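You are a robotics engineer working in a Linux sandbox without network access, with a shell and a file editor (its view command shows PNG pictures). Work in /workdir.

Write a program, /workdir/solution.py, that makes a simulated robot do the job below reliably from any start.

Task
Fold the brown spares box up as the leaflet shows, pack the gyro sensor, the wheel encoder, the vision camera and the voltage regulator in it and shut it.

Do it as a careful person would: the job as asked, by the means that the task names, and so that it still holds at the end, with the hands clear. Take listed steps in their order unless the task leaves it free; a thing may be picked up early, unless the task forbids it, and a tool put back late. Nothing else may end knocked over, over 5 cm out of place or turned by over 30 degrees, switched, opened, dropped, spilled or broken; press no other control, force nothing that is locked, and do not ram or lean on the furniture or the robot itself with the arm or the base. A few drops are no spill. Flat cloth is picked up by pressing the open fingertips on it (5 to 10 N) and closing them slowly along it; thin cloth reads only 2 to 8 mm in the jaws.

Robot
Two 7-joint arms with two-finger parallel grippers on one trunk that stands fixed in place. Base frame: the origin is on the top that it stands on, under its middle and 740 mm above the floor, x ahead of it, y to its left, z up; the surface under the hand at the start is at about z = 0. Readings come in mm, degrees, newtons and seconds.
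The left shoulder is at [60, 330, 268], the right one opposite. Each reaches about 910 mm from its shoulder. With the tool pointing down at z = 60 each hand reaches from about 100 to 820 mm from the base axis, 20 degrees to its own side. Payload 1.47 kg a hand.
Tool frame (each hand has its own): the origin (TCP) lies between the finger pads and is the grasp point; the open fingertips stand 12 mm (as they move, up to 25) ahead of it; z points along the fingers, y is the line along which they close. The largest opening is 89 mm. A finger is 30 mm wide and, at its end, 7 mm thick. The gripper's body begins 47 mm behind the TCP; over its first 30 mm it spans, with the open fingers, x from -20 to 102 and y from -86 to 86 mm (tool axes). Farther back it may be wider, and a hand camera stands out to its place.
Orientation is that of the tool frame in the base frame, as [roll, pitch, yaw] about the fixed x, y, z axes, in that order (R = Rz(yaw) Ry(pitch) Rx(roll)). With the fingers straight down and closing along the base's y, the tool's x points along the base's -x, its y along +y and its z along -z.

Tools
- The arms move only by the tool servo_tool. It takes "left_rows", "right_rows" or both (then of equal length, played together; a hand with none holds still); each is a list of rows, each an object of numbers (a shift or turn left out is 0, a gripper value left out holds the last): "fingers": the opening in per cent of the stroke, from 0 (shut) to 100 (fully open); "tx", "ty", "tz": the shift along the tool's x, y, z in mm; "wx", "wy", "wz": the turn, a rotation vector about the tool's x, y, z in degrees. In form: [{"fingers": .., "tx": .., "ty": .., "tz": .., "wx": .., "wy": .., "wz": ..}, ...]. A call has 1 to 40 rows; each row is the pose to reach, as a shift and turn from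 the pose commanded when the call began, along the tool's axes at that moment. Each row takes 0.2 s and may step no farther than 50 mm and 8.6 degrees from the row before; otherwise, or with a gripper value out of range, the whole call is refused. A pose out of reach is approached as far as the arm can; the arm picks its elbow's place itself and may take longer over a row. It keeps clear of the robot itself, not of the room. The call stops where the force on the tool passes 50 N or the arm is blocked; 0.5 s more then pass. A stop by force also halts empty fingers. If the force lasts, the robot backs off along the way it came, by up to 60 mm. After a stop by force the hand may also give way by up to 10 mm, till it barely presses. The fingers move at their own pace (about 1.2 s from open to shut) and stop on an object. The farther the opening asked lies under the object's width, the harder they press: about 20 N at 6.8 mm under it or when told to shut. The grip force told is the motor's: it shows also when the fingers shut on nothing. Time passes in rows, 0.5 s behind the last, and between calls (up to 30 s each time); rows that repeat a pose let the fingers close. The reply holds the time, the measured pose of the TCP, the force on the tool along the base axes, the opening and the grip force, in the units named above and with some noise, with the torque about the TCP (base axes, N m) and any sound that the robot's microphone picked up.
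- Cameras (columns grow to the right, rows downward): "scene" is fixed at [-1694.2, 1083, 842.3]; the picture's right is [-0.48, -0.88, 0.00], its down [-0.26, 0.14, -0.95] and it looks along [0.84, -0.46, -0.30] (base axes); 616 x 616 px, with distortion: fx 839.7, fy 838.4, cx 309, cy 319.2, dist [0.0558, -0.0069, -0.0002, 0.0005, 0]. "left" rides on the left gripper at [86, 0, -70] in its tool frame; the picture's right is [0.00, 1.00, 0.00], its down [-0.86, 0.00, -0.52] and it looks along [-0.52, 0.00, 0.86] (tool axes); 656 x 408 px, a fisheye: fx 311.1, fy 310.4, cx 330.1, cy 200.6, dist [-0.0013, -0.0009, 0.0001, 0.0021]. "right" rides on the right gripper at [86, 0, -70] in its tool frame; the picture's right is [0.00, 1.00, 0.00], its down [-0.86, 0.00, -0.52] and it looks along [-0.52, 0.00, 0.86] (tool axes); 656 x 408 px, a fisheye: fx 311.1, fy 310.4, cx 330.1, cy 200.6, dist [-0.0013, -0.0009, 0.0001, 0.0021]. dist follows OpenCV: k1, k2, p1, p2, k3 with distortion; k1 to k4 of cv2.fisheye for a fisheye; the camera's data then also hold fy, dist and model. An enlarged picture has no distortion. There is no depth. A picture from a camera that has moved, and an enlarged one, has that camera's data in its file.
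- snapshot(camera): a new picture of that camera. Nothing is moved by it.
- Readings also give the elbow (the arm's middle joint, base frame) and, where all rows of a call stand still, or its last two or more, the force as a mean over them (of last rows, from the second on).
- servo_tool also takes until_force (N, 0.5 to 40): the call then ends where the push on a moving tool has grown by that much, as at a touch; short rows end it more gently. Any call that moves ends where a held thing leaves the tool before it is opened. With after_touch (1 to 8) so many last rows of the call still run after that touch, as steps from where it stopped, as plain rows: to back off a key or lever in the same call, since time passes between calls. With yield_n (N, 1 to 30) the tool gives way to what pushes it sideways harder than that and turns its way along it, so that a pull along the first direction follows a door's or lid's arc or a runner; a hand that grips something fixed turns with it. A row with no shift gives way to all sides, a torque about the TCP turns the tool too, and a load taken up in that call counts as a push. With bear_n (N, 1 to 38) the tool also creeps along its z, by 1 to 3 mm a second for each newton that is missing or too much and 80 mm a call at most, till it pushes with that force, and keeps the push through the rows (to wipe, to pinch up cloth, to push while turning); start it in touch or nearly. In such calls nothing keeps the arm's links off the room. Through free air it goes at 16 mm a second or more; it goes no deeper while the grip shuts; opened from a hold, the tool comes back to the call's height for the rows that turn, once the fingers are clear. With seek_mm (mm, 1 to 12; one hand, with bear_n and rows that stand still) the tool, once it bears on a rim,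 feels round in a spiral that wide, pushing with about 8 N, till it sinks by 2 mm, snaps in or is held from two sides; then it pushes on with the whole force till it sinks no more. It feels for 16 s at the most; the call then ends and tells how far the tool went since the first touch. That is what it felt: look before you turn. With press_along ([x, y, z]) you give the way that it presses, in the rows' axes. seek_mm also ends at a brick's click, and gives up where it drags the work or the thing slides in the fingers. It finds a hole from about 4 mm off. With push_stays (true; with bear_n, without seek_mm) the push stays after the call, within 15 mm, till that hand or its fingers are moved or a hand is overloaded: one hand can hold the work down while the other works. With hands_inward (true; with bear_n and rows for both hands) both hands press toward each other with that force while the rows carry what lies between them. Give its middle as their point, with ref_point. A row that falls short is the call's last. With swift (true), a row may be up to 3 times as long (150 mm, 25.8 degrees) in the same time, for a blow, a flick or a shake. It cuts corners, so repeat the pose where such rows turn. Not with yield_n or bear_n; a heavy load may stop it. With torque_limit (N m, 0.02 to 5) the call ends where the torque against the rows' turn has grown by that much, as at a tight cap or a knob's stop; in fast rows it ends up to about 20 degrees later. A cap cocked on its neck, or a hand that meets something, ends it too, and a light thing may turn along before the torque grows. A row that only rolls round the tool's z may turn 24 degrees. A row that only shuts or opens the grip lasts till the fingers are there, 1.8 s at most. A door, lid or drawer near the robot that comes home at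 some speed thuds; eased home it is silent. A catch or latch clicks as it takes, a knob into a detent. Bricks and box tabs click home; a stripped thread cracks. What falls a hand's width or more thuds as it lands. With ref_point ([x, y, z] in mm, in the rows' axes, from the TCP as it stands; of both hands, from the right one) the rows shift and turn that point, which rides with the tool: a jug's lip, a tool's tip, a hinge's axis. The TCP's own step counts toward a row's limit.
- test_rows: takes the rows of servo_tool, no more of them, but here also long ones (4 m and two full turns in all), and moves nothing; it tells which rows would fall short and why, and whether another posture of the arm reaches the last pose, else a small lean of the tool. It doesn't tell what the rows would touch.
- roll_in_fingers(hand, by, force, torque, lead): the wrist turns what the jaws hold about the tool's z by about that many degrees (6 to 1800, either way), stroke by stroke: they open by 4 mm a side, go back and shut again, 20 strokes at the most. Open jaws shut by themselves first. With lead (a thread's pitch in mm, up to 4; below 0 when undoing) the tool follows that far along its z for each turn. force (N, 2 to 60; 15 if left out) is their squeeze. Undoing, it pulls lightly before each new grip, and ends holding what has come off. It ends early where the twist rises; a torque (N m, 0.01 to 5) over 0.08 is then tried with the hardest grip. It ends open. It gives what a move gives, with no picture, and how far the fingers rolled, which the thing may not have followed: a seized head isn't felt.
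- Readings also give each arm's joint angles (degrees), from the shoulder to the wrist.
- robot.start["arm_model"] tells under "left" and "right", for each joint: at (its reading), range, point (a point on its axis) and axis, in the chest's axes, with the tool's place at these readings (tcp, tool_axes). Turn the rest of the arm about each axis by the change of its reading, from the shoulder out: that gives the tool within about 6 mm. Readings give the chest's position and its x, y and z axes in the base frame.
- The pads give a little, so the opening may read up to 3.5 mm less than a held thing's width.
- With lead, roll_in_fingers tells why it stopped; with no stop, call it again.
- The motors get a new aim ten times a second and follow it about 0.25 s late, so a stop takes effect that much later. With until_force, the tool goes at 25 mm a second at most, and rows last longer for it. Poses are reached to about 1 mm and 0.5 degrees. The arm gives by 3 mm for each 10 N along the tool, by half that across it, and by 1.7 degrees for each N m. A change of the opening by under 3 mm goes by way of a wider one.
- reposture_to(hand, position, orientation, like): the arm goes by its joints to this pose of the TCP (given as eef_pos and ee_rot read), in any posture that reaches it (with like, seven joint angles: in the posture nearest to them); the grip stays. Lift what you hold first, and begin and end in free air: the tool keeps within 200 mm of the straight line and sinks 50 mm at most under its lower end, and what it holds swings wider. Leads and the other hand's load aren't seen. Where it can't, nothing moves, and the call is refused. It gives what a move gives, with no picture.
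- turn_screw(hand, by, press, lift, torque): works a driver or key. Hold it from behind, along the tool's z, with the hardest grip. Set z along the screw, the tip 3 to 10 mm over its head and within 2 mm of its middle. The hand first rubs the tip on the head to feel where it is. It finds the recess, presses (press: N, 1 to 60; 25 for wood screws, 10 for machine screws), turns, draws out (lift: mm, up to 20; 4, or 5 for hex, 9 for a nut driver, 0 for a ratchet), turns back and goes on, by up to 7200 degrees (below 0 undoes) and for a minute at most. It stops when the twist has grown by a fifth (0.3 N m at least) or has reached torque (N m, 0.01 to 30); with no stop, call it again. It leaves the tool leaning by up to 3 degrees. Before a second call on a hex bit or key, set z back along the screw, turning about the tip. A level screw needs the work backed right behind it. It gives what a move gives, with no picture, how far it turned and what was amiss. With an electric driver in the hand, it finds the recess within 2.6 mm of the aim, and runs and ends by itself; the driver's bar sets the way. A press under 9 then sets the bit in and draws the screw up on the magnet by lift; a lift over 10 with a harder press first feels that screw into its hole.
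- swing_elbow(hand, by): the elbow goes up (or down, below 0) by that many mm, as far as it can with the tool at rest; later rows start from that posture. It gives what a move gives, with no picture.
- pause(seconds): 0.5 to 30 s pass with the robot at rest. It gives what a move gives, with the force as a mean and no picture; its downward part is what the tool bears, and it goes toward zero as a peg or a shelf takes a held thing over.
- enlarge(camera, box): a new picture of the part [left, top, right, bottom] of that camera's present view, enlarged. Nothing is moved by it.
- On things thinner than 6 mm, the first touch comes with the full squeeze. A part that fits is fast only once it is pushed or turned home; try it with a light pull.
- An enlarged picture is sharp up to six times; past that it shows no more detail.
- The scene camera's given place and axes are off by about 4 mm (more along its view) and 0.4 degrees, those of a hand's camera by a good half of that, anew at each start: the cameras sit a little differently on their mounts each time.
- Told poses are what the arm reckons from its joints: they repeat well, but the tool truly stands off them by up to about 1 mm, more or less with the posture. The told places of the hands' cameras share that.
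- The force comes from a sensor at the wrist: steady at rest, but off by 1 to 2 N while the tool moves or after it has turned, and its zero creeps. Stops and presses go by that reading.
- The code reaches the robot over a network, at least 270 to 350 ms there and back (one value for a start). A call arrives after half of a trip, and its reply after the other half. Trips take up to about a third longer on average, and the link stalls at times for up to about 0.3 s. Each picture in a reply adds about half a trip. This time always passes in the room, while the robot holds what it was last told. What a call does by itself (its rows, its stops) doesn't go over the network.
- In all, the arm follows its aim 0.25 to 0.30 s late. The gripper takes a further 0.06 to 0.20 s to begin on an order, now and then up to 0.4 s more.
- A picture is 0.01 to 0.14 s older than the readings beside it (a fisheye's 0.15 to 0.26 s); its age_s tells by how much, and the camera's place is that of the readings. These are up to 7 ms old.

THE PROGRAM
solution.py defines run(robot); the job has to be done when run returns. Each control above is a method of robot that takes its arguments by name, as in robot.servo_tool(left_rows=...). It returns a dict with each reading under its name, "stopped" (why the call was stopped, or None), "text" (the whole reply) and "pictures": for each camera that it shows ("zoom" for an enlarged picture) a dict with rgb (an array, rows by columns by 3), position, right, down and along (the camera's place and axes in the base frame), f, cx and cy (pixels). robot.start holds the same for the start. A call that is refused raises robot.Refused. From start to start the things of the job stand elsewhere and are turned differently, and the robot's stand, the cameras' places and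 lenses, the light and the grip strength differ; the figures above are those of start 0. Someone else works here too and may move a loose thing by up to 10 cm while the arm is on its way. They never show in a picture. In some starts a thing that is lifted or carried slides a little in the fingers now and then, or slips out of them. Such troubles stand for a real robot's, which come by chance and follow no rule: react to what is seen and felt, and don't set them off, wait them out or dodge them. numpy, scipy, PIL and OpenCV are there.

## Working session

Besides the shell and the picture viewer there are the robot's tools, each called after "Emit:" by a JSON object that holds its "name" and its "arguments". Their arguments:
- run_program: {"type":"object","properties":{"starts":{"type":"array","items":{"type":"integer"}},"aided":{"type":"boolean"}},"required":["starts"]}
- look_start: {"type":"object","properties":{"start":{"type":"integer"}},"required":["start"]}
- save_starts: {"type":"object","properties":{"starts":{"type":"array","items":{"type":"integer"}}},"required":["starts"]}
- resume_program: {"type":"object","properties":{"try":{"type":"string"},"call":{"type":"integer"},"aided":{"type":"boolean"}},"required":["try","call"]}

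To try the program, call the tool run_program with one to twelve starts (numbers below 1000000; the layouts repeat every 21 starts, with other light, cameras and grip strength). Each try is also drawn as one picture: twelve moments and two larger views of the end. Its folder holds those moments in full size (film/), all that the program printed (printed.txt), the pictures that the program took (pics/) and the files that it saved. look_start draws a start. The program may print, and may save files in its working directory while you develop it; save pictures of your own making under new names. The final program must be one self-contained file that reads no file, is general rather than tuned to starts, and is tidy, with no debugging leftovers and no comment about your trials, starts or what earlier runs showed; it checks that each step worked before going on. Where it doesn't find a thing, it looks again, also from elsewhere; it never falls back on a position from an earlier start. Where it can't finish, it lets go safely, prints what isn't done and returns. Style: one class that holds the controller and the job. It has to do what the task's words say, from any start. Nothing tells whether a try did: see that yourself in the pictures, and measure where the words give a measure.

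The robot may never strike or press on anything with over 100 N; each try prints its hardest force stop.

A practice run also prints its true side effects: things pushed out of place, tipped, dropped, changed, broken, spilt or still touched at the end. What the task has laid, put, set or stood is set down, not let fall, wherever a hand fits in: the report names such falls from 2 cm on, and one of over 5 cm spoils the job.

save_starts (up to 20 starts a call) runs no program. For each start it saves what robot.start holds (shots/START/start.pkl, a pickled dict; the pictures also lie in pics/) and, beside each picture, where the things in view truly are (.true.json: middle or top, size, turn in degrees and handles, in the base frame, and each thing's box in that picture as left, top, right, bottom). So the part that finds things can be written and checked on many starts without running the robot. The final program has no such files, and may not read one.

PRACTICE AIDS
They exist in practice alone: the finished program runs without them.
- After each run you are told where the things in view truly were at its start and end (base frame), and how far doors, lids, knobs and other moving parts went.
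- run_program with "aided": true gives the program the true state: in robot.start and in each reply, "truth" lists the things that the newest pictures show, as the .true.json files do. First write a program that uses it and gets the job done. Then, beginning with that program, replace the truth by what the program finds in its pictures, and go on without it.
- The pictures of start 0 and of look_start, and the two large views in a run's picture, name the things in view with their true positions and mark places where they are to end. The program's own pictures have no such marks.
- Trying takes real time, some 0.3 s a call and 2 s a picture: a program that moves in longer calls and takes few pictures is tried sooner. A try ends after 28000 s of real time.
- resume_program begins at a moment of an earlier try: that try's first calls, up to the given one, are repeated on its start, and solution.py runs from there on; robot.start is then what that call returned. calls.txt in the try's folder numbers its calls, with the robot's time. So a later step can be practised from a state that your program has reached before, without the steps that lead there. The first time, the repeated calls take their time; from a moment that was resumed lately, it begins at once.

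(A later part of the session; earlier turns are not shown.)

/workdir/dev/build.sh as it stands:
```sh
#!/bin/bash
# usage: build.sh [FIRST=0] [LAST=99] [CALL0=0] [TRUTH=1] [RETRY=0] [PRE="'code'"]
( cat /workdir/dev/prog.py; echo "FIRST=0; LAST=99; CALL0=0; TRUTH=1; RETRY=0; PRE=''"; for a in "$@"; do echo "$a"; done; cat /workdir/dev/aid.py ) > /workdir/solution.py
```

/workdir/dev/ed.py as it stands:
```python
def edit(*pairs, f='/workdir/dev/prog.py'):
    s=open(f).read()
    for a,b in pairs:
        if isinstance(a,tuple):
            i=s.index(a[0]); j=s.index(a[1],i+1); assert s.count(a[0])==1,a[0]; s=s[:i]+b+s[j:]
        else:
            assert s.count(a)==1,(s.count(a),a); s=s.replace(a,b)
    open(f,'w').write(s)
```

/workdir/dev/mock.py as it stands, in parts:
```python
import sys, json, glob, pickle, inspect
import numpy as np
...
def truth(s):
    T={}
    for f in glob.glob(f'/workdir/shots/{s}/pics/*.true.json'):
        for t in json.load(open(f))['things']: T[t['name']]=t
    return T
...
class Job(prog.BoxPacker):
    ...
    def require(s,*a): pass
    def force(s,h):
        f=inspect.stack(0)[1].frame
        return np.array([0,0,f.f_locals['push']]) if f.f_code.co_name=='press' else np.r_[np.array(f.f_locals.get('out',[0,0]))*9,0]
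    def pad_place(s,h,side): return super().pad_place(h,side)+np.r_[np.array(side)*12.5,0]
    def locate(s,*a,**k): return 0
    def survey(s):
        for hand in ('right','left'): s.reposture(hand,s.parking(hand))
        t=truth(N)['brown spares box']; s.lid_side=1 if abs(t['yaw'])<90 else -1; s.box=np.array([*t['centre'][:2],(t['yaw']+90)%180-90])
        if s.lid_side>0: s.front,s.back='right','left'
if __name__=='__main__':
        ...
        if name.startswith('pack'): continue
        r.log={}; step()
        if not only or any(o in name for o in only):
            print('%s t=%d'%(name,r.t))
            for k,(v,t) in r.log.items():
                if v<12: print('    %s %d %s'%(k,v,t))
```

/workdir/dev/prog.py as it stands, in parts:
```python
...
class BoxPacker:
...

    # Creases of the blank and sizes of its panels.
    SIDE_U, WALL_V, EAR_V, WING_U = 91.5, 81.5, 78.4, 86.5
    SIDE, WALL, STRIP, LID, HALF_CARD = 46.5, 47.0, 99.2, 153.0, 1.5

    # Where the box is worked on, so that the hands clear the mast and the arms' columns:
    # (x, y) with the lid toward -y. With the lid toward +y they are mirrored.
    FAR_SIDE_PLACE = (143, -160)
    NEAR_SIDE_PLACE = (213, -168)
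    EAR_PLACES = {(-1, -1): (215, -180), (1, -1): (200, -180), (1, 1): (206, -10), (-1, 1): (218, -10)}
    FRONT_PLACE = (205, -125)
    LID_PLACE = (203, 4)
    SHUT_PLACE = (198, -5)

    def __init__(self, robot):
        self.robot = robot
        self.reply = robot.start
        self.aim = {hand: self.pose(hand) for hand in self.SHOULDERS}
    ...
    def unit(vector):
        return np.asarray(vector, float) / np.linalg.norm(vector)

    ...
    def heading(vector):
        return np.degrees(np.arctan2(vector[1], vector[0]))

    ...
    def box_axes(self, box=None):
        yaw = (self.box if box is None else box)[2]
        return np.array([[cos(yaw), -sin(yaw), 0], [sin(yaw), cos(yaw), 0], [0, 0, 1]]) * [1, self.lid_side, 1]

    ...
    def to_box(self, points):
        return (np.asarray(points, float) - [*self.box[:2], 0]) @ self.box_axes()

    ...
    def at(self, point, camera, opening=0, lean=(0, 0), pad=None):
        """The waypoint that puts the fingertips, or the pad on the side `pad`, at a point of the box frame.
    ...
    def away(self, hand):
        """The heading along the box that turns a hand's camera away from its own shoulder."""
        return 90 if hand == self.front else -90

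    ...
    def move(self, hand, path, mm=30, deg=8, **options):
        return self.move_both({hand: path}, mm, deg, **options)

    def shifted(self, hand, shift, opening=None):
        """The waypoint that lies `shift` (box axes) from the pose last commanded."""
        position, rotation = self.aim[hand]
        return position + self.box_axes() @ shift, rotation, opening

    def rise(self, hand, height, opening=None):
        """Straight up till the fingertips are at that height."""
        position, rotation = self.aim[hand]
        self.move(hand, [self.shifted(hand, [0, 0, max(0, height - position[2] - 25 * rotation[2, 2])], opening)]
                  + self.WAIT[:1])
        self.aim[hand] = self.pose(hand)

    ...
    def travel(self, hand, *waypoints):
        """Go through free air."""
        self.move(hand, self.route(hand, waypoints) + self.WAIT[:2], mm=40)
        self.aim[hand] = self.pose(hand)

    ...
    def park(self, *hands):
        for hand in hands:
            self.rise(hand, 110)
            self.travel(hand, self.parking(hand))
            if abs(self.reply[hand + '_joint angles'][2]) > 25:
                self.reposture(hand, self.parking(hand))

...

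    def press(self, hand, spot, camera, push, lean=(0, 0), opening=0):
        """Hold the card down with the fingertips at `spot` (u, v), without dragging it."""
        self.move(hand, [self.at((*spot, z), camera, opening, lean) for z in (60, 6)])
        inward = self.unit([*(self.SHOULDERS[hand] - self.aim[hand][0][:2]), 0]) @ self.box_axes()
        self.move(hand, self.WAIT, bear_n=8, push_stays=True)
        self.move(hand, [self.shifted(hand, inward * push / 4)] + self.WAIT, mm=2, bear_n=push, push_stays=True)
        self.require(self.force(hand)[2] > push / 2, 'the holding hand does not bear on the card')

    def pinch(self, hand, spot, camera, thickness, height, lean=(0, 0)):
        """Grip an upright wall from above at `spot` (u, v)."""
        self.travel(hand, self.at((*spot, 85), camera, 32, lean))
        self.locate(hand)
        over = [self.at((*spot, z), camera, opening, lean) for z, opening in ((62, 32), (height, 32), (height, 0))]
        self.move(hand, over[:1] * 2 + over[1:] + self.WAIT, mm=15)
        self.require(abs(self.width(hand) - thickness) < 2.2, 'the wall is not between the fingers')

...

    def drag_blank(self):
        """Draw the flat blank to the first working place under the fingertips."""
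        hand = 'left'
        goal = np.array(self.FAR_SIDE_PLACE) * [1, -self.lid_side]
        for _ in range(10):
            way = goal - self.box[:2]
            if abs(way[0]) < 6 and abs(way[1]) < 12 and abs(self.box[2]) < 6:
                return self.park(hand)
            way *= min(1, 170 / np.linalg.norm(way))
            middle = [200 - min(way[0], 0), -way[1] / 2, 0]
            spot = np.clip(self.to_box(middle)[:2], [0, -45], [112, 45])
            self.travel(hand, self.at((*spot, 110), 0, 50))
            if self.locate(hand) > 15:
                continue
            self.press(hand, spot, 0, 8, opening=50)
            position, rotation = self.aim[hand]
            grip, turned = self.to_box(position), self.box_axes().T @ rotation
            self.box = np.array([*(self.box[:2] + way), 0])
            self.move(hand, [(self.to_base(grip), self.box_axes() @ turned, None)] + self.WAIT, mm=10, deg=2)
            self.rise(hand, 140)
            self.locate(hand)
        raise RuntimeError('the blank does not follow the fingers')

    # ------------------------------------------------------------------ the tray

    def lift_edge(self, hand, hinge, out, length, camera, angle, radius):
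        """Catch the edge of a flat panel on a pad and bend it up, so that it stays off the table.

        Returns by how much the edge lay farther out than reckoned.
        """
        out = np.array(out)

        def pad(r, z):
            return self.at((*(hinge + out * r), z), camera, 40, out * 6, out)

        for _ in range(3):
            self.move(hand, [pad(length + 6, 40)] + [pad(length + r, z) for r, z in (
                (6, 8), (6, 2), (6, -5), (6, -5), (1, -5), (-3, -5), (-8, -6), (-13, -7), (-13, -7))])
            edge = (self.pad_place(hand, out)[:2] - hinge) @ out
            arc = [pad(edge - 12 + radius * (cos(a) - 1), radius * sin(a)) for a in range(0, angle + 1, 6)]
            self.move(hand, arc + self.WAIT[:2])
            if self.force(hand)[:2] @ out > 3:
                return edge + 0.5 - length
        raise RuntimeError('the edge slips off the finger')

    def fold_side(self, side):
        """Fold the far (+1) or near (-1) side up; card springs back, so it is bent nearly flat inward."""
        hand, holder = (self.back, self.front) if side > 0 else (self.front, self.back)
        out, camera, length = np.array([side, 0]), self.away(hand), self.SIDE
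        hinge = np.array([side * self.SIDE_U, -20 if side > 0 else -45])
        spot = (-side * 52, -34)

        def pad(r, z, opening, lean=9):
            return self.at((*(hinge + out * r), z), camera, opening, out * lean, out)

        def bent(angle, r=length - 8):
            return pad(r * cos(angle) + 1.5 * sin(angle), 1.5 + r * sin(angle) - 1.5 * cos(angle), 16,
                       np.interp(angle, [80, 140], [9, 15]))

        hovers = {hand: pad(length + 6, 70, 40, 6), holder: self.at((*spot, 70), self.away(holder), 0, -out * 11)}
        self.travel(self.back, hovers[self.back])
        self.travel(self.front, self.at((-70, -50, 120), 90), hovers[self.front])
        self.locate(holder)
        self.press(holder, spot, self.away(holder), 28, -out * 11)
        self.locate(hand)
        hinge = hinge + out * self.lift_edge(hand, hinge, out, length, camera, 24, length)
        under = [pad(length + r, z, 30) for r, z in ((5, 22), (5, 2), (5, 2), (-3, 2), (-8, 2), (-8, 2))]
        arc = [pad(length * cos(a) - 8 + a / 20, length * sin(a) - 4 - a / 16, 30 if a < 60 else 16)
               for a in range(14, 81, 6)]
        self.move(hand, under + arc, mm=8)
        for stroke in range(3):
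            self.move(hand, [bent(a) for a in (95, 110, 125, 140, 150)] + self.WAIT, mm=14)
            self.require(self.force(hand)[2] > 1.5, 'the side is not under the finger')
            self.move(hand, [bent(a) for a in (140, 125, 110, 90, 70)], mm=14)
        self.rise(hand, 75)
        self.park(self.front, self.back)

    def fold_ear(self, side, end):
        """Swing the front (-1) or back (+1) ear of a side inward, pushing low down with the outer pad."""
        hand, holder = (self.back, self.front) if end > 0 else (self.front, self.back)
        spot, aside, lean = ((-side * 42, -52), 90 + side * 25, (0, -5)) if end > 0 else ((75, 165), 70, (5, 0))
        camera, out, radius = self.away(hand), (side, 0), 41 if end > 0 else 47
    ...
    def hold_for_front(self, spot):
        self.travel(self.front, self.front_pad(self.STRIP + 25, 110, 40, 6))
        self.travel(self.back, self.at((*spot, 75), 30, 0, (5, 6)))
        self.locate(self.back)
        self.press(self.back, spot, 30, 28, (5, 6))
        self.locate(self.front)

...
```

Emit:
{"name": "run_program", "arguments": {"starts": [8], "aided": true}}

```text
start 8: the program ran to its end; ended at 36 s after 23 calls; force stops 1, the hardest at 50 N; side effects: spares box is still touched; picture: runs/055_start8/film.png
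truly, at the start (base frame, mm): brown spares box middle [173.0, -165.0, 2.0], turned 2.0 degrees; gyro sensor middle [203.0, -462.0, 17.0], turned 80.0 degrees; brown spares box inside top [173.0, -163.0, 3.0], turned 2.0 degrees; wheel encoder middle [131.0, -492.0, 17.0], turned 87.0 degrees; vision camera middle [59.0, -462.0, 18.0], turned 94.0 degrees; voltage regulator middle [-13.0, -498.0, 17.0], turned 101.0 degrees; brown spares box right back ear middle [284.0, -56.0, 2.0], turned to 0.0 degrees (shut 90.0, open 0.0); brown spares box right side middle [288.0, -160.0, 2.0], turned to 0.0 degrees (shut 90.0, open 0.0); brown spares box right lid wing middle [270.0, 47.0, 2.0], turned to 0.0 degrees (shut 90.0, open 0.0); brown spares box right front ear middle [292.0, -268.0, 2.0], turned to -0.0 degrees (shut 90.0, open 0.0); spares board middle [95.0, -480.0, 5.0], turned 90.0 degrees; brown spares box back wall middle [169.0, -59.0, 2.0], turned to -0.0 degrees (shut 90.0, open 0.0); brown spares box lid middle [165.0, 40.0, 2.0], turned to 0.0 degrees (shut 90.0, open 0.0); brown spares box front wall middle [177.0, -270.0, 2.0], turned to -0.0 degrees (shut 90.0, open 0.0)
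truly, at the end (base frame, mm): brown spares box middle [172.0, -106.0, 2.0], turned 3.0 degrees; gyro sensor middle [203.0, -462.0, 17.0], turned 80.0 degrees; brown spares box inside top [171.0, -104.0, 3.0], turned 3.0 degrees; wheel encoder middle [131.0, -492.0, 17.0], turned 87.0 degrees; vision camera middle [59.0, -462.0, 18.0], turned 94.0 degrees; voltage regulator middle [-13.0, -498.0, 17.0], turned 101.0 degrees; brown spares box right side middle [287.0, -99.0, 2.0], turned to 0.6 degrees (shut 90.0, open 0.0); brown spares box back wall middle [165.0, -1.0, 2.0], turned to 0.1 degrees (shut 90.0, open 0.0); brown spares box right back ear middle [280.0, 5.0, 2.0], turned to 0.7 degrees (shut 90.0, open 0.0); brown spares box front wall middle [178.0, -211.0, 2.0], turned to 0.3 degrees (shut 90.0, open 0.0); brown spares box right front ear middle [293.0, -206.0, 2.0], turned to 0.4 degrees (shut 90.0, open 0.0); brown spares box wall top middle [180.0, -238.0, 2.0], turned to -0.0 degrees (shut 90.0, open 0.0); brown spares box left side middle [57.0, -113.0, 2.0], turned to 0.3 degrees (shut 90.0, open 0.0); brown spares box left back ear middle [50.0, -9.0, 2.0], turned to 0.4 degrees (shut 90.0, open 0.0); brown spares box inner wall middle [181.0, -264.0, 2.0], turned to -0.0 degrees (shut 90.0, open 0.0); brown spares box lid middle [159.0, 99.0, 2.0], turned to -0.0 degrees (shut 90.0, open 0.0)
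truly, parts that move: brown spares box right back ear turns from 90 (shut) to 0 (open) degrees: 0 at the start, 0 to 0.7 on the way, 0.7 at the end; brown spares box right side turns from 90 (shut) to 0 (open) degrees: 0 at the start, 0 to 0.6 on the way, 0.6 at the end; brown spares box right lid wing turns from 90 (shut) to 0 (open) degrees: 0 at the start, 0 to 0.1 on the way, 0.1 at the end; brown spares box right front ear turns from 90 (shut) to 0 (open) degrees: -0 at the start, -0 to 0.4 on the way, 0.4 at the end; brown spares box back wall turns from 90 (shut) to 0 (open) degrees: -0 at the start, -0 to 0.1 on the way, 0.1 at the end; brown spares box lid turns from 90 (shut) to 0 (open) degrees: 0 at the start, -0.1 to 0 on the way, -0 at the end; brown spares box front wall turns from 90 (shut) to 0 (open) degrees: -0 at the start, -0 to 0.4 on the way, 0.3 at the end; brown spares box wall top turns from 90 (shut) to 0 (open) degrees: -0 at the start, -0 to -0 on the way, -0 at the end
0 s: call 5 t7 box [ 173. -165.    2.] y2 t0 
16 10 50 (0, 0) (0, 60) [-1. 30.  1.] [-0.5 -6.4 16.2]
  !! t: stopped in row 8 (left hand): the force on the tool passed its limit at 50 N (the readings are from after the stop); the commanded pose is now the measured one [646, 673, 180, 173, 125]
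23  box [ 172. -106.    2.] y3 t0 {}
```

```bash
cd /workdir/dev; python - <<'EOF'
from ed import edit
edit(
(("    def drag_blank","    # ---"),'''    def drag_blank(self):
        """Draw the flat blank to the first working place; it follows the fingertips about half of their way."""
        hand = 'left'
        goal = np.array(self.FAR_SIDE_PLACE) * [1, -self.lid_side]
        for _ in range(12):
            way = goal - self.box[:2]
            if (np.abs(way) < [7, 14]).all():
                return self.park(hand)
            way /= max(1, *np.abs(way) / [55, 125])
            first = np.clip(self.box[1] - 0.6 * way[1], -135, 135)
            end = [170 + min(abs(way[1]), 40) + 1.1 * way[0], np.clip(first + 2.2 * way[1], -150, 150)]
            spot = np.clip(self.to_box([*(end - 2.2 * way), 0])[:2], [-60, -130], [110, 200])
            self.travel(hand, self.at((*spot, 110), 0, 50))
            if self.locate(hand) > 15:
                continue
            self.press(hand, spot, 0, 12, opening=50)
            position, rotation = self.aim[hand]
            twist = Rotation.from_euler('z', np.clip(-4 * self.box[2], -30, 30), degrees=True).as_matrix()
            self.move(hand, [(position + [*2.2 * way, 0], twist @ rotation, None)] + self.WAIT, mm=15, bear_n=12)
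            self.rise(hand, 140)
            self.locate(hand)
        raise RuntimeError('the blank does not follow the fingers')

'''),
("""(-3, -5), (-8, -6), (-13, -7), (-13, -7))])
            edge = (self.pad_place(hand, out)[:2] - hinge) @ out
            arc = [pad(edge - 12 + radius""","""(-3, -5), (-8, -6), (-8, -6), (-8, -6))])
            edge = (self.pad_place(hand, out)[:2] - hinge) @ out
            pushed = length - 8 - np.clip((13 - self.force(hand)[:2] @ out) / 1.2, -3, 7)
            arc = [pad(pushed, -7)] * 2 + [pad(pushed + radius"""),
("self.away(holder), 28, -out * 11)","self.away(holder), 24, -out * 11)"),
("30, 28, (5, 6))","30, 24, (5, 6))"),
("spot = (-side * 52, -34)","spot = (-side * 52, self.to_box([self.box[0] - side * 52, self.lid_side * (130 - 4 * side), 0])[1])"),
)
edit(("    def locate(s,*a,**k): return 0\n","""    def locate(s,*a,**k):
        f=inspect.stack(0)[1].frame
        if f.f_code.co_name=='drag_blank' and s.aim['left'][0][2]>150: s.box[:2]+=f.f_locals['way']*.9
        return 0
"""),("if v<12:","if v<float(os.environ.get('M',12)):"),("import sys,","import os, sys,"),
("            print('%s t=%d'%(name,r.t))\n",""),("print('    %s %d %s'%(k,v,t))","print('%d %s: %s %d %s'%(N,name[-16:],k,v,t))"),
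("        r.log={}; step()\n","        if os.environ.get('END','zzz') in name: break\n        r.log={}; step()\n"),f='mock.py')
EOF
for n in $(seq 0 20); do M=0 END='near side' python mock.py $n; done
```

```text
6 blank into reach: own -1 l@[198, 153, 6] L296
6 blank into reach: q4 -4 l@[198, 153, 6] L296
8 blank into reach: own -3 l@[199, 155, 6] L296
8 blank into reach: q4 -5 l@[199, 155, 6] L296
9 move the box: q4 0 r@[228, -155, 27] L256/260/274
```

```bash
cd /workdir/dev; sed -i 's/first + 2.2 \* way\[1\], -150, 150)/first + 2.2 * way[1], -150, 135)/' prog.py; ./build.sh
```

```text
(no output)
```

Emit:
{"name": "run_program", "arguments": {"starts": [16,8,9], "aided": true}}

```text
start 16: the program ran to its end; ended at 134 s after 61 calls; force stops 1, the hardest at 50 N; side effects: spares box is still touched; picture: runs/056_start16/film.png
truly, at the start (base frame, mm): brown spares box middle [165.0, -144.0, 2.0], turned -167.0 degrees; gyro sensor middle [47.0, 162.0, 17.0], turned -100.0 degrees; brown spares box inside top [165.0, -146.0, 3.0], turned -167.0 degrees; wheel encoder middle [119.0, 192.0, 17.0], turned -93.0 degrees; vision camera middle [191.0, 162.0, 18.0], turned -86.0 degrees; voltage regulator middle [263.0, 198.0, 17.0], turned -79.0 degrees; leaflet middle [527.0, -124.0, 133.0], turned -82.0 degrees; brown spares box left front ear middle [253.0, -13.0, 2.0], turned to -0.0 degrees (shut 90.0, open 0.0); brown spares box left side middle [277.0, -118.0, 2.0], turned to 0.0 degrees (shut 90.0, open 0.0); brown spares box left back ear middle [301.0, -220.0, 2.0], turned to 0.0 degrees (shut 90.0, open 0.0); brown spares box front wall middle [141.0, -41.0, 2.0], turned to -0.0 degrees (shut 90.0, open 0.0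); brown spares box wall top middle [135.0, -15.0, 2.0], turned to -0.0 degrees (shut 90.0, open 0.0); brown spares box inner wall middle [129.0, 11.0, 2.0], turned to 0.0 degrees (shut 90.0, open 0.0); spares board middle [155.0, 180.0, 5.0], turned -90.0 degrees
truly, at the end (base frame, mm): brown spares box middle [241.0, -191.0, 2.0], turned 167.0 degrees; brown spares box inside top [241.0, -192.0, 3.0], turned 167.0 degrees; vision camera middle [191.0, 162.0, 18.0], turned -86.0 degrees; voltage regulator middle [263.0, 198.0, 17.0], turned -79.0 degrees; brown spares box front wall middle [264.0, -88.0, 2.0], turned to 0.3 degrees (shut 90.0, open 0.0); brown spares box right side middle [131.0, -166.0, 12.0], turned to 27.4 degrees (shut 90.0, open 0.0); brown spares box wall top middle [270.0, -62.0, 2.0], turned to -0.0 degrees (shut 90.0, open 0.0); brown spares box right front ear middle [155.0, -61.0, 12.0], turned to 0.1 degrees (shut 90.0, open 0.0); brown spares box left front ear middle [359.0, -107.0, 24.0], turned to -0.8 degrees (shut 90.0, open 0.0); brown spares box left side middle [335.0, -212.0, 25.0], turned to 77.3 degrees (shut 90.0, open 0.0); brown spares box inner wall middle [276.0, -36.0, 2.0], turned to -0.0 degrees (shut 90.0, open 0.0); brown spares box right back ear middle [108.0, -268.0, 12.0], turned to -0.6 degrees (shut 90.0, open 0.0); brown spares box back wall middle [218.0, -293.0, 2.0], turned to 0.1 degrees (shut 90.0, open 0.0); brown spares box left back ear middle [313.0, -314.0, 24.0], turned to -1.0 degrees (shut 90.0, open 0.0); leaflet middle [527.0, -124.0, 133.0], turned -82.0 degrees; brown spares box right lid wing middle [93.0, -371.0, 2.0], turned to 0.1 degrees (shut 90.0, open 0.0)
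truly, parts that move: brown spares box left front ear turns from 90 (shut) to 0 (open) degrees: -0 at the start, -4.1 to -0 on the way, -0.8 at the end; brown spares box left side turns from 90 (shut) to 0 (open) degrees: 0 at the start, 0 to 136.7 on the way, 77.3 at the end; brown spares box left back ear turns from 90 (shut) to 0 (open) degrees: 0 at the start, -4.1 to 0.4 on the way, -1 at the end; brown spares box front wall turns from 90 (shut) to 0 (open) degrees: -0 at the start, -0 to 0.3 on the way, 0.3 at the end; brown spares box wall top turns from 90 (shut) to 0 (open) degrees: -0 at the start, -0 to -0 on the way, -0 at the end; brown spares box inner wall turns from 90 (shut) to 0 (open) degrees: 0 at the start, 0 to 0 on the way, -0 at the end; brown spares box left lid wing turns from 90 (shut) to 0 (open) degrees: 0 at the start, 0 to 0.1 on the way, 0.1 at the end; brown spares box back wall turns from 90 (shut) to 0 (open) degrees: -0 at the start, -0.1 to 0.1 on the way, 0.1 at the end
0 find the blank: call 5 t8 box [ 165. -144.    2.] y-167 t0 
1 e blank into reach: call 18 t33 box [ 138. -157.    2.] y-169 t0 
2 ld the far side up: call 40 t88 box [ 135. -157.    2.] y-169 t0 LS=78
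3 move the box: call 47 t104 box [ 211. -169.    2.] y-180 t0 
  !! fold the near side up: stopped in row 5 (right hand): the force on the tool passed its limit at 50 N (the readings are from after the stop); the commanded pose is now the measured one [647, 571, 350, 180, 173, 125]
61  box [ 241. -191.    2.] y167 t0 {'LS': 78.1, 'RS': 27.4}

start 8: the program ran to its end; ended at 189 s after 90 calls; force stops 0; side effects: spares box left side is still touched; picture: runs/056_start8/film.png
truly, at the start (base frame, mm): brown spares box middle [173.0, -165.0, 2.0], turned 2.0 degrees; gyro sensor middle [203.0, -462.0, 17.0], turned 80.0 degrees; brown spares box inside top [173.0, -163.0, 3.0], turned 2.0 degrees; wheel encoder middle [131.0, -492.0, 17.0], turned 87.0 degrees; vision camera middle [59.0, -462.0, 18.0], turned 94.0 degrees; voltage regulator middle [-13.0, -498.0, 17.0], turned 101.0 degrees; brown spares box right back ear middle [284.0, -56.0, 2.0], turned to 0.0 degrees (shut 90.0, open 0.0); brown spares box right side middle [288.0, -160.0, 2.0], turned to 0.0 degrees (shut 90.0, open 0.0); brown spares box right lid wing middle [270.0, 47.0, 2.0], turned to 0.0 degrees (shut 90.0, open 0.0); brown spares box right front ear middle [292.0, -268.0, 2.0], turned to -0.0 degrees (shut 90.0, open 0.0); spares board middle [95.0, -480.0, 5.0], turned 90.0 degrees; brown spares box back wall middle [169.0, -59.0, 2.0], turned to -0.0 degrees (shut 90.0, open 0.0); brown spares box lid middle [165.0, 40.0, 2.0], turned to 0.0 degrees (shut 90.0, open 0.0); brown spares box front wall middle [177.0, -270.0, 2.0], turned to -0.0 degrees (shut 90.0, open 0.0)
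truly, at the end (base frame, mm): brown spares box middle [249.0, 192.0, 2.0], turned 13.0 degrees; gyro sensor middle [203.0, -462.0, 17.0], turned 80.0 degrees; brown spares box inside top [249.0, 194.0, 3.0], turned 13.0 degrees; wheel encoder middle [131.0, -492.0, 17.0], turned 87.0 degrees; vision camera middle [59.0, -462.0, 18.0], turned 94.0 degrees; voltage regulator middle [-13.0, -498.0, 17.0], turned 101.0 degrees; brown spares box left side middle [141.0, 167.0, 15.0], turned to 32.7 degrees (shut 90.0, open 0.0); brown spares box left front ear middle [165.0, 62.0, 14.0], turned to 0.1 degrees (shut 90.0, open 0.0); brown spares box front wall middle [273.0, 90.0, 2.0], turned to 0.5 degrees (shut 90.0, open 0.0); brown spares box left back ear middle [116.0, 269.0, 13.0], turned to -3.6 degrees (shut 90.0, open 0.0); brown spares box wall top middle [279.0, 64.0, 2.0], turned to 0.8 degrees (shut 90.0, open 0.0); brown spares box inner wall middle [285.0, 38.0, 3.0], turned to 0.4 degrees (shut 90.0, open 0.0); brown spares box back wall middle [225.0, 295.0, 2.0], turned to -0.4 degrees (shut 90.0, open 0.0); brown spares box right side middle [343.0, 214.0, 25.0], turned to 78.3 degrees (shut 90.0, open 0.0); brown spares box right front ear middle [368.0, 110.0, 24.0], turned to -0.9 degrees (shut 90.0, open 0.0); brown spares box left lid wing middle [99.0, 371.0, 2.0], turned to 0.6 degrees (shut 90.0, open 0.0)
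truly, parts that move: brown spares box right back ear turns from 90 (shut) to 0 (open) degrees: 0 at the start, -7.6 to 0.4 on the way, -0.9 at the end; brown spares box right side turns from 90 (shut) to 0 (open) degrees: 0 at the start, 0 to 138.4 on the way, 78.3 at the end; brown spares box right lid wing turns from 90 (shut) to 0 (open) degrees: 0 at the start, 0 to 0.4 on the way, 0.4 at the end; brown spares box right front ear turns from 90 (shut) to 0 (open) degrees: -0 at the start, -7.6 to 0.3 on the way, -0.9 at the end; brown spares box back wall turns from 90 (shut) to 0 (open) degrees: -0 at the start, -0.4 to 0.5 on the way, -0.4 at the end; brown spares box lid turns from 90 (shut) to 0 (open) degrees: 0 at the start, -0.2 to 0.1 on the way, -0.2 at the end; brown spares box front wall turns from 90 (shut) to 0 (open) degrees: -0 at the start, -0 to 0.5 on the way, 0.5 at the end; brown spares box wall top turns from 90 (shut) to 0 (open) degrees: -0 at the start, -0 to 0.9 on the way, 0.8 at the end
0 find the blank: call 5 t7 box [ 173. -165.    2.] y2 t0 
1 e blank into reach: call 33 t60 box [145. 163.   2.] y1 t0 
2 ld the far side up: call 55 t112 box [143. 162.   2.] y1 t0 RS=79
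3 move the box: call 62 t127 box [211. 169.   2.] y0 t0 
4 d the near side up: call 84 t179 box [223. 171.   2.] y3 t0 LBE=-18 LS=73
  !! fold the near front ear in: the wall is not between the fingers [647, 572, 377, 260, 257, 125]
90  box [249. 192.   2.] y13 t0 {'RS': 78.6, 'LBE': -3.6, 'LS': 32.7}

start 9: the program ran to its end; ended at 85 s after 48 calls; force stops 1, the hardest at 50 N; side effects: spares box is still touched; picture: runs/056_start9/film.png
truly, at the start (base frame, mm): brown spares box middle [41.0, -158.0, 2.0], turned 177.0 degrees; gyro sensor middle [-3.0, 162.0, 17.0], turned -100.0 degrees; wheel encoder middle [69.0, 193.0, 17.0], turned -93.0 degrees; vision camera middle [141.0, 162.0, 18.0], turned -86.0 degrees; voltage regulator middle [213.0, 198.0, 17.0], turned -79.0 degrees; leaflet middle [438.0, -204.0, 133.0], turned -86.0 degrees
truly, at the end (base frame, mm): brown spares box middle [136.0, -162.0, 2.0], turned -179.0 degrees; gyro sensor middle [-3.0, 162.0, 17.0], turned -100.0 degrees; brown spares box inside top [136.0, -164.0, 3.0], turned -179.0 degrees; wheel encoder middle [69.0, 193.0, 17.0], turned -93.0 degrees; vision camera middle [141.0, 162.0, 18.0], turned -86.0 degrees; brown spares box left side middle [251.0, -161.0, 2.0], turned to 0.7 degrees (shut 90.0, open 0.0); brown spares box right side middle [21.0, -163.0, 2.0], turned to 0.2 degrees (shut 90.0, open 0.0); brown spares box left front ear middle [250.0, -54.0, 2.0], turned to 0.2 degrees (shut 90.0, open 0.0); brown spares box front wall middle [135.0, -57.0, 2.0], turned to 0.0 degrees (shut 90.0, open 0.0); brown spares box right front ear middle [20.0, -56.0, 2.0], turned to 0.1 degrees (shut 90.0, open 0.0); brown spares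 box wall top middle [135.0, -30.0, 2.0], turned to -0.0 degrees (shut 90.0, open 0.0); brown spares box left back ear middle [252.0, -266.0, 2.0], turned to 0.7 degrees (shut 90.0, open 0.0); brown spares box inner wall middle [135.0, -4.0, 2.0], turned to -0.0 degrees (shut 90.0, open 0.0); brown spares box back wall middle [137.0, -268.0, 2.0], turned to 0.0 degrees (shut 90.0, open 0.0); brown spares box right back ear middle [22.0, -268.0, 2.0], turned to 0.1 degrees (shut 90.0, open 0.0); leaflet middle [438.0, -204.0, 133.0], turned -86.0 degrees
truly, parts that move: brown spares box left back ear turns from 90 (shut) to 0 (open) degrees: 0 at the start, 0 to 0.7 on the way, 0.7 at the end; brown spares box left side turns from 90 (shut) to 0 (open) degrees: 0 at the start, 0 to 0.7 on the way, 0.7 at the end; brown spares box left lid wing turns from 90 (shut) to 0 (open) degrees: 0 at the start, 0 to 0 on the way, 0 at the end; brown spares box left front ear turns from 90 (shut) to 0 (open) degrees: -0 at the start, -0 to 0.2 on the way, 0.2 at the end; brown spares box back wall turns from 90 (shut) to 0 (open) degrees: -0 at the start, -0 to -0 on the way, 0 at the end; brown spares box lid turns from 90 (shut) to 0 (open) degrees: 0 at the start, 0 to 0 on the way, 0 at the end; brown spares box front wall turns from 90 (shut) to 0 (open) degrees: -0 at the start, -0 to -0 on the way, 0 at the end; brown spares box lid flap turns from 90 (shut) to 0 (open) degrees: 0 at the start, 0 to 0 on the way, -0 at the end
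0 find the blank: call 5 t8 box [  41. -158.    2.] y177 t0 
1 e blank into reach: call 36 t62 box [ 140. -162.    2.] y-179 t0 
  !! fold the far side up: stopped in row 5 (left hand): the force on the tool passed its limit at 50 N (the readings are from after the stop); the commanded pose is now the measured one [647, 569, 344, 319, 180, 173, 125]
48  box [ 136. -162.    2.] y-179 t0 {}
```

```bash
cd /workdir; cat > dev/lg.sh <<'EOF'
#!/bin/bash
# lg.sh run from to
awk -v a=$2 -v b=$3 '$1>=a && $1<=b' /workdir/runs/$1/log.txt | sed -E 's/ q-?[0-9]+(,-?[0-9]+){6}//g; s/  +/ /g; s/\[ /[/g; s/t0 snapshot [^ ]*//' | grep -v 'park:' | cut -c1-${4:-170}
EOF
chmod +x dev/lg.sh; dev/lg.sh 056_start16 22 60; echo; dev/lg.sh 056_start8 66 88; echo;  dev/lg.sh 056_start9 42 46 300
```

```text
22 t45 press:245/fold_side:342 l [-51.9 -40.7 6. ] F[0.4 0.1 0. ] w0.0
23 t46 press:247/fold_side:342 l [-51.4 -40.2 2.7] F[-0.3 -3.6 9.3] w0.0
24 t49 press:248/fold_side:342 l [-51.5 -40.3 2.4] F[-1.6 -1.1 25.8] w0.0
25  right box [139. -158. 2.] y-169 t0
26 t52 lift_edge:314/fold_side:344 r [116.7 -22.9 1.1] F[6. 1.7 8.7] w42.0
27 t55 lift_edge:319/fold_side:344 r [106. -21.4 22.5] F[10. 1.4 -0.2] w42.0
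28 t61 fold_side:348 r [90.4 -21.2 40.9] F[3.7 -0.6 0.5] w16.8
29 t63 fold_side:350 r [53.7 -21.2 28.2] F[1.9 0.2 6.4] w16.0
30 t65 fold_side:352 r [98.7 -20.4 39.6] F[-0.3 0. -0.7] w16.0
31 t68 fold_side:350 r [53.2 -21.1 27.9] F[2.5 2.3 6.1] w16.4
32 t70 fold_side:352 r [98.6 -20.5 39.5] F[-0.5 0.4 -0.3] w16.0
33 t73 fold_side:350 r [53.6 -20.9 28. ] F[2.1 0.7 5.9] w16.0
34 t75 fold_side:352 r [98.7 -20.8 39.1] F[-0.7 -0.2 -0.4] w16.0
35 t76 rise:190/fold_side:353 r [99.1 -19.7 75.8] F[-0.4 0.5 -0.5] w16.0
40  box [135. -157. 2.] y-169 t0 LS=78
41 t93 pinch:253/pinch_side:260/carry_by_far_side:274 r [89.8 -11. 85.4] F[-0.7 0.3 -0.2] w32.1
42  right box [135. -157. 2.] y-169 t0
43 t98 pinch:256/pinch_side:260/carry_by_far_side:274 r [89.7 -9.9 27. ] F[-0.8 0.3 -0.2] w2.8
44 t100 slide_box:271/carry_by_far_side:275 r [89.6 -9.2 27.1] F[-0.7 0.1 0. ] w2.8
45 t102 let_go:263/carry_by_far_side:276 r [89.4 -9.2 27. ] F[-0.9 0.3 -0.2] w26.0
46 t104 rise:190/let_go:264/carry_by_far_side:276 r [89.6 -9.4 85. ] F[-0.4 0.5 -0.3] w26.0
47  box [211. -169. 2.] y-180 t0
48 t107 fold_side:339 r [52. -34.8 70.4] F[-0.6 0.6 -0.4] w0.0
49 t111 fold_side:340 l [-124.1 -44.6 72.2] F[0.1 -0.1 0.2] w40.0
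50  right box [211. -169. 2.] y-180 t0
51 t113 press:245/fold_side:342 r [51.7 -33.3 5.2] F[-0.1 0.6 -0.6] w0.0
52 t115 press:247/fold_side:342 r [52.1 -34. 2. ] F[-2.2 4.1 12.4] w0.0
53 t117 press:248/fold_side:342 r [52.1 -34.1 1.8] F[1.4 0.6 25.4] w0.0
54  left box [211. -169. 2.] y-180 t0
55 t121 lift_edge:314/fold_side:344 l [-118. -42.9 0.9] F[-9.7 -4.6 15.4] w42.8
56 t124 lift_edge:319/fold_side:344 l [-111.7 -45.3 19.4] F[-12.4 -0.9 0.6] w42.8
57 t130 fold_side:348 l [-106.1 -45.3 37.3] F[-23.9 -2.6 1.3] w20.9
58 t132 fold_side:350 l [-83.7 -45.4 34.9] F[0.3 0.2 0.2] w16.4 STOP stopped in row 5 (right hand): the force on the tool passed its limit at 50 N (the reading ['stops so
59  box [241. -191. 2.] y167 t0 RS=27
60  box [241. -191. 2.] y167 t0

66 t136 press:245/fold_side:342 l [52.6 -33.7 5.5] F[-0.1 -0.4 0.1] w0.0
67 t137 press:247/fold_side:342 l [51.9 -33.8 2.8] F[-0.6 2.9 10.9] w0.0
68 t139 press:248/fold_side:342 l [51.9 -33.8 2.4] F[2.6 -0.2 25.1] w0.0
69  right box [211. 169. 2.] y0 t0
70 t143 lift_edge:314/fold_side:344 r [-118. -42.4 1. ] F[-11.4 -4.9 12.9] w42.5
71 t146 lift_edge:319/fold_side:344 r [-112.6 -45. 19.2] F[-10.9 -2.7 0.8] w41.9
72 t152 fold_side:348 r [-105.8 -45. 37.3] F[-22.8 -4.3 0. ] w20.3
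73 t155 fold_side:350 r [-76. -40.5 29. ] F[-30.7 -5.7 10.1] w21.6
74 t157 fold_side:352 r [-96.1 -44.6 40.4] F[5. -4.3 3.6] w17.3
75 t160 fold_side:350 r [-76.7 -40.7 28.8] F[-31.4 -4.9 10. ] w20.9
76 t162 fold_side:352 r [-95.7 -44.9 39.8] F[5.7 -3.4 2.3] w16.4
77 t165 fold_side:350 r [-76.4 -40.7 29.1] F[-30.8 -5.4 10.2] w21.6
78 t167 fold_side:352 r [-95.8 -44.2 40.9] F[4.9 -2.9 3.8] w17.3
79 t168 rise:190/fold_side:353 r [-99.7 -44.4 75.3] F[0.3 -2.4 1.6] w16.0
84  box [223. 171. 2.] y3 t0 LBE=-18 LS=73
85 t183 pinch:253/pinch_side:260/fold_ear:377 r [-90.3 -45.3 83.8] F[-0.3 -2.2 1.4] w32.0
86  right box [223. 171. 2.] y3 t0
87 t187 pinch:256/pinch_side:260/fold_ear:377 r [-88.6 -45.3 27.1] F[-0. -2.3 1.3] w0.0
88  box [249. 192. 2.] y13 t0 LS=33 LBE=-4

42 t76 press:248/fold_side:342 l [-50.4 -36.3 2.1] F[-0.8 0.6 24.6] w0.0
43  right box [140. -162. 2.] y-179 t0
44 t81 lift_edge:314/fold_side:344 r [117.3 -22. 1. ] F[11.2 5. 9.9] w42.1
45 t82 lift_edge:319/fold_side:344 r [115.3 -21.1 1.8] F[0.8 1.2 0.9] w40.0 STOP stopped in row 5 (left hand): the force on the tool passed its limit at 50 N (the readings ['stops so far: 1, the hardest at 50 N']
46  box [136. -162. 2.] y-179 t0
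```

```bash
cd /workdir/dev; python - <<'EOF'
import mock, numpy as np
for s,t in mock.LEAF:
    a=np.radians(t['yaw']); w=np.array([np.cos(a),np.sin(a)]); n=np.array([-np.sin(a),np.cos(a)]); n*=np.sign(n[0])
    o=np.array(t['centre'][:2])-96.5*n
    if 0<o[0]<370: print(s,(o-210*w).round(),(o+210*w).round(), mock.truth(s).get('brown spares box',{}).get('centre'))
EOF
```

```text
0 [316.  79.] [ 417. -328.] [169.0, -136.0, 2.0]
1 [322.  63.] [ 337. -357.] [94.0, -148.0, 2.0]
9 [327.  -1.] [ 356. -420.] [41.0, -158.0, 2.0]
10 [337. 102.] [ 352. -318.] [152.0, -159.0, 2.0]
12 [346.   8.] [ 375. -411.] [110.0, -162.0, 2.0]
13 [337. 117.] [ 388. -300.] [52.0, -155.0, 2.0]
17 [379. 131.] [ 335. -287.] [126.0, -167.0, 2.0]
18 [360.  18.] [ 353. -402.] [163.0, -158.0, 2.0]
20 [373.  36.] [ 337. -383.] [112.0, -167.0, 2.0]
```

```bash
cd /workdir/dev; python - <<'EOF'
from ed import edit
edit(
("NEAR_SIDE_PLACE = (213, -168)","NEAR_SIDE_PLACE = (200, -128)"),
("(-1, -1): (215, -180), (1, -1): (200, -180)","(-1, -1): (209, -168), (1, -1): (205, -168)"),
(("    def press(self","    def pinch(self"),'''    def press(self, hand, spot, camera, push, lean=(0, 0), opening=0, brace=(0, 0)):
        """Hold the card down with the fingertips at `spot` (u, v), braced sideways against the other hand's push."""
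        self.move(hand, [self.at((*spot, z), camera, opening, lean) for z in (60, 6)])
        inward = self.unit([*(self.SHOULDERS[hand] - self.aim[hand][0][:2]), 0]) @ self.box_axes()
        self.move(hand, self.WAIT, bear_n=8, push_stays=True)
        self.move(hand, [self.shifted(hand, inward * push / 4)] + self.WAIT, mm=2, bear_n=push, push_stays=True)
        if any(brace):
            missing = (self.force(hand)[:2] + brace) / 1.6
            self.move(hand, [self.shifted(hand, [*missing, 0])] + self.WAIT, mm=2, bear_n=push, push_stays=True)
        self.require(self.force(hand)[2] > push / 2, 'the holding hand does not bear on the card')

'''),
("self.away(holder), 24, -out * 11)","self.away(holder), 26, -out * 11, brace=out * 5)"),
("30, 24, (5, 6))","30, 26, (5, 6), brace=(0, -5))"),
("-20 if side > 0 else -45])","-20 if side > 0 else -3])"),
("            pushed = length - 8 - np.clip((13 - self.force(hand)[:2] @ out) / 1.2, -3, 7)\n","            pushed = edge - 11\n"),
(("        for stroke in range(3):\n","        self.rise(hand, 75)\n        self.park(self.front, self.back)"),'''        top = 160
        for _ in range(5):
            self.move(hand, [bent(a) for a in np.linspace(95, top, 6)] + self.WAIT * 2, mm=14)
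            self.require(3 < np.linalg.norm(self.force(hand)) < 25, 'the side does not bend under the finger')
            place = self.pad_place(hand, out)
            top = min(175, top + 147 - self.heading([(place[:2] - hinge) @ out, place[2] - self.HALF_CARD]))
            self.move(hand, [bent(a) for a in (140, 125, 110, 90, 70)], mm=14)
'''),
("""        self.rise(hand, 75)
        self.park(holder, hand)
""","""        self.rise(hand, 75)
        if end > 0:
            nudge = ((12, 70), (12, 36), (-5, 36), (-5, 36), (12, 36))
            self.move(hand, [self.at((hinge[0] + side * r, 35, z), camera, 36, pad=out) for r, z in nudge], mm=12)
            self.rise(hand, 75)
        self.park(holder, hand)
"""),
)
EOF
M=1 python mock.py 16; ./build.sh
```

```text
16 ear front ear in: mast 0 l@[133, -61, 8] L387
16 near back ear in: mast -7 r@[132, -45, 36] L393
16 near back ear in: q4 -1 r@[147, -118, 8] L387
16 se the back wall: q4 0 r@[253, -265, 83] L478
16 shut the lid: own 0 l@[250, 91, 84] L549
16 shut the lid: q4 -2 l@[250, 91, 84] L549
16 shut the lid: leaf -1 r@[260, -117, 8] L547 s1
```

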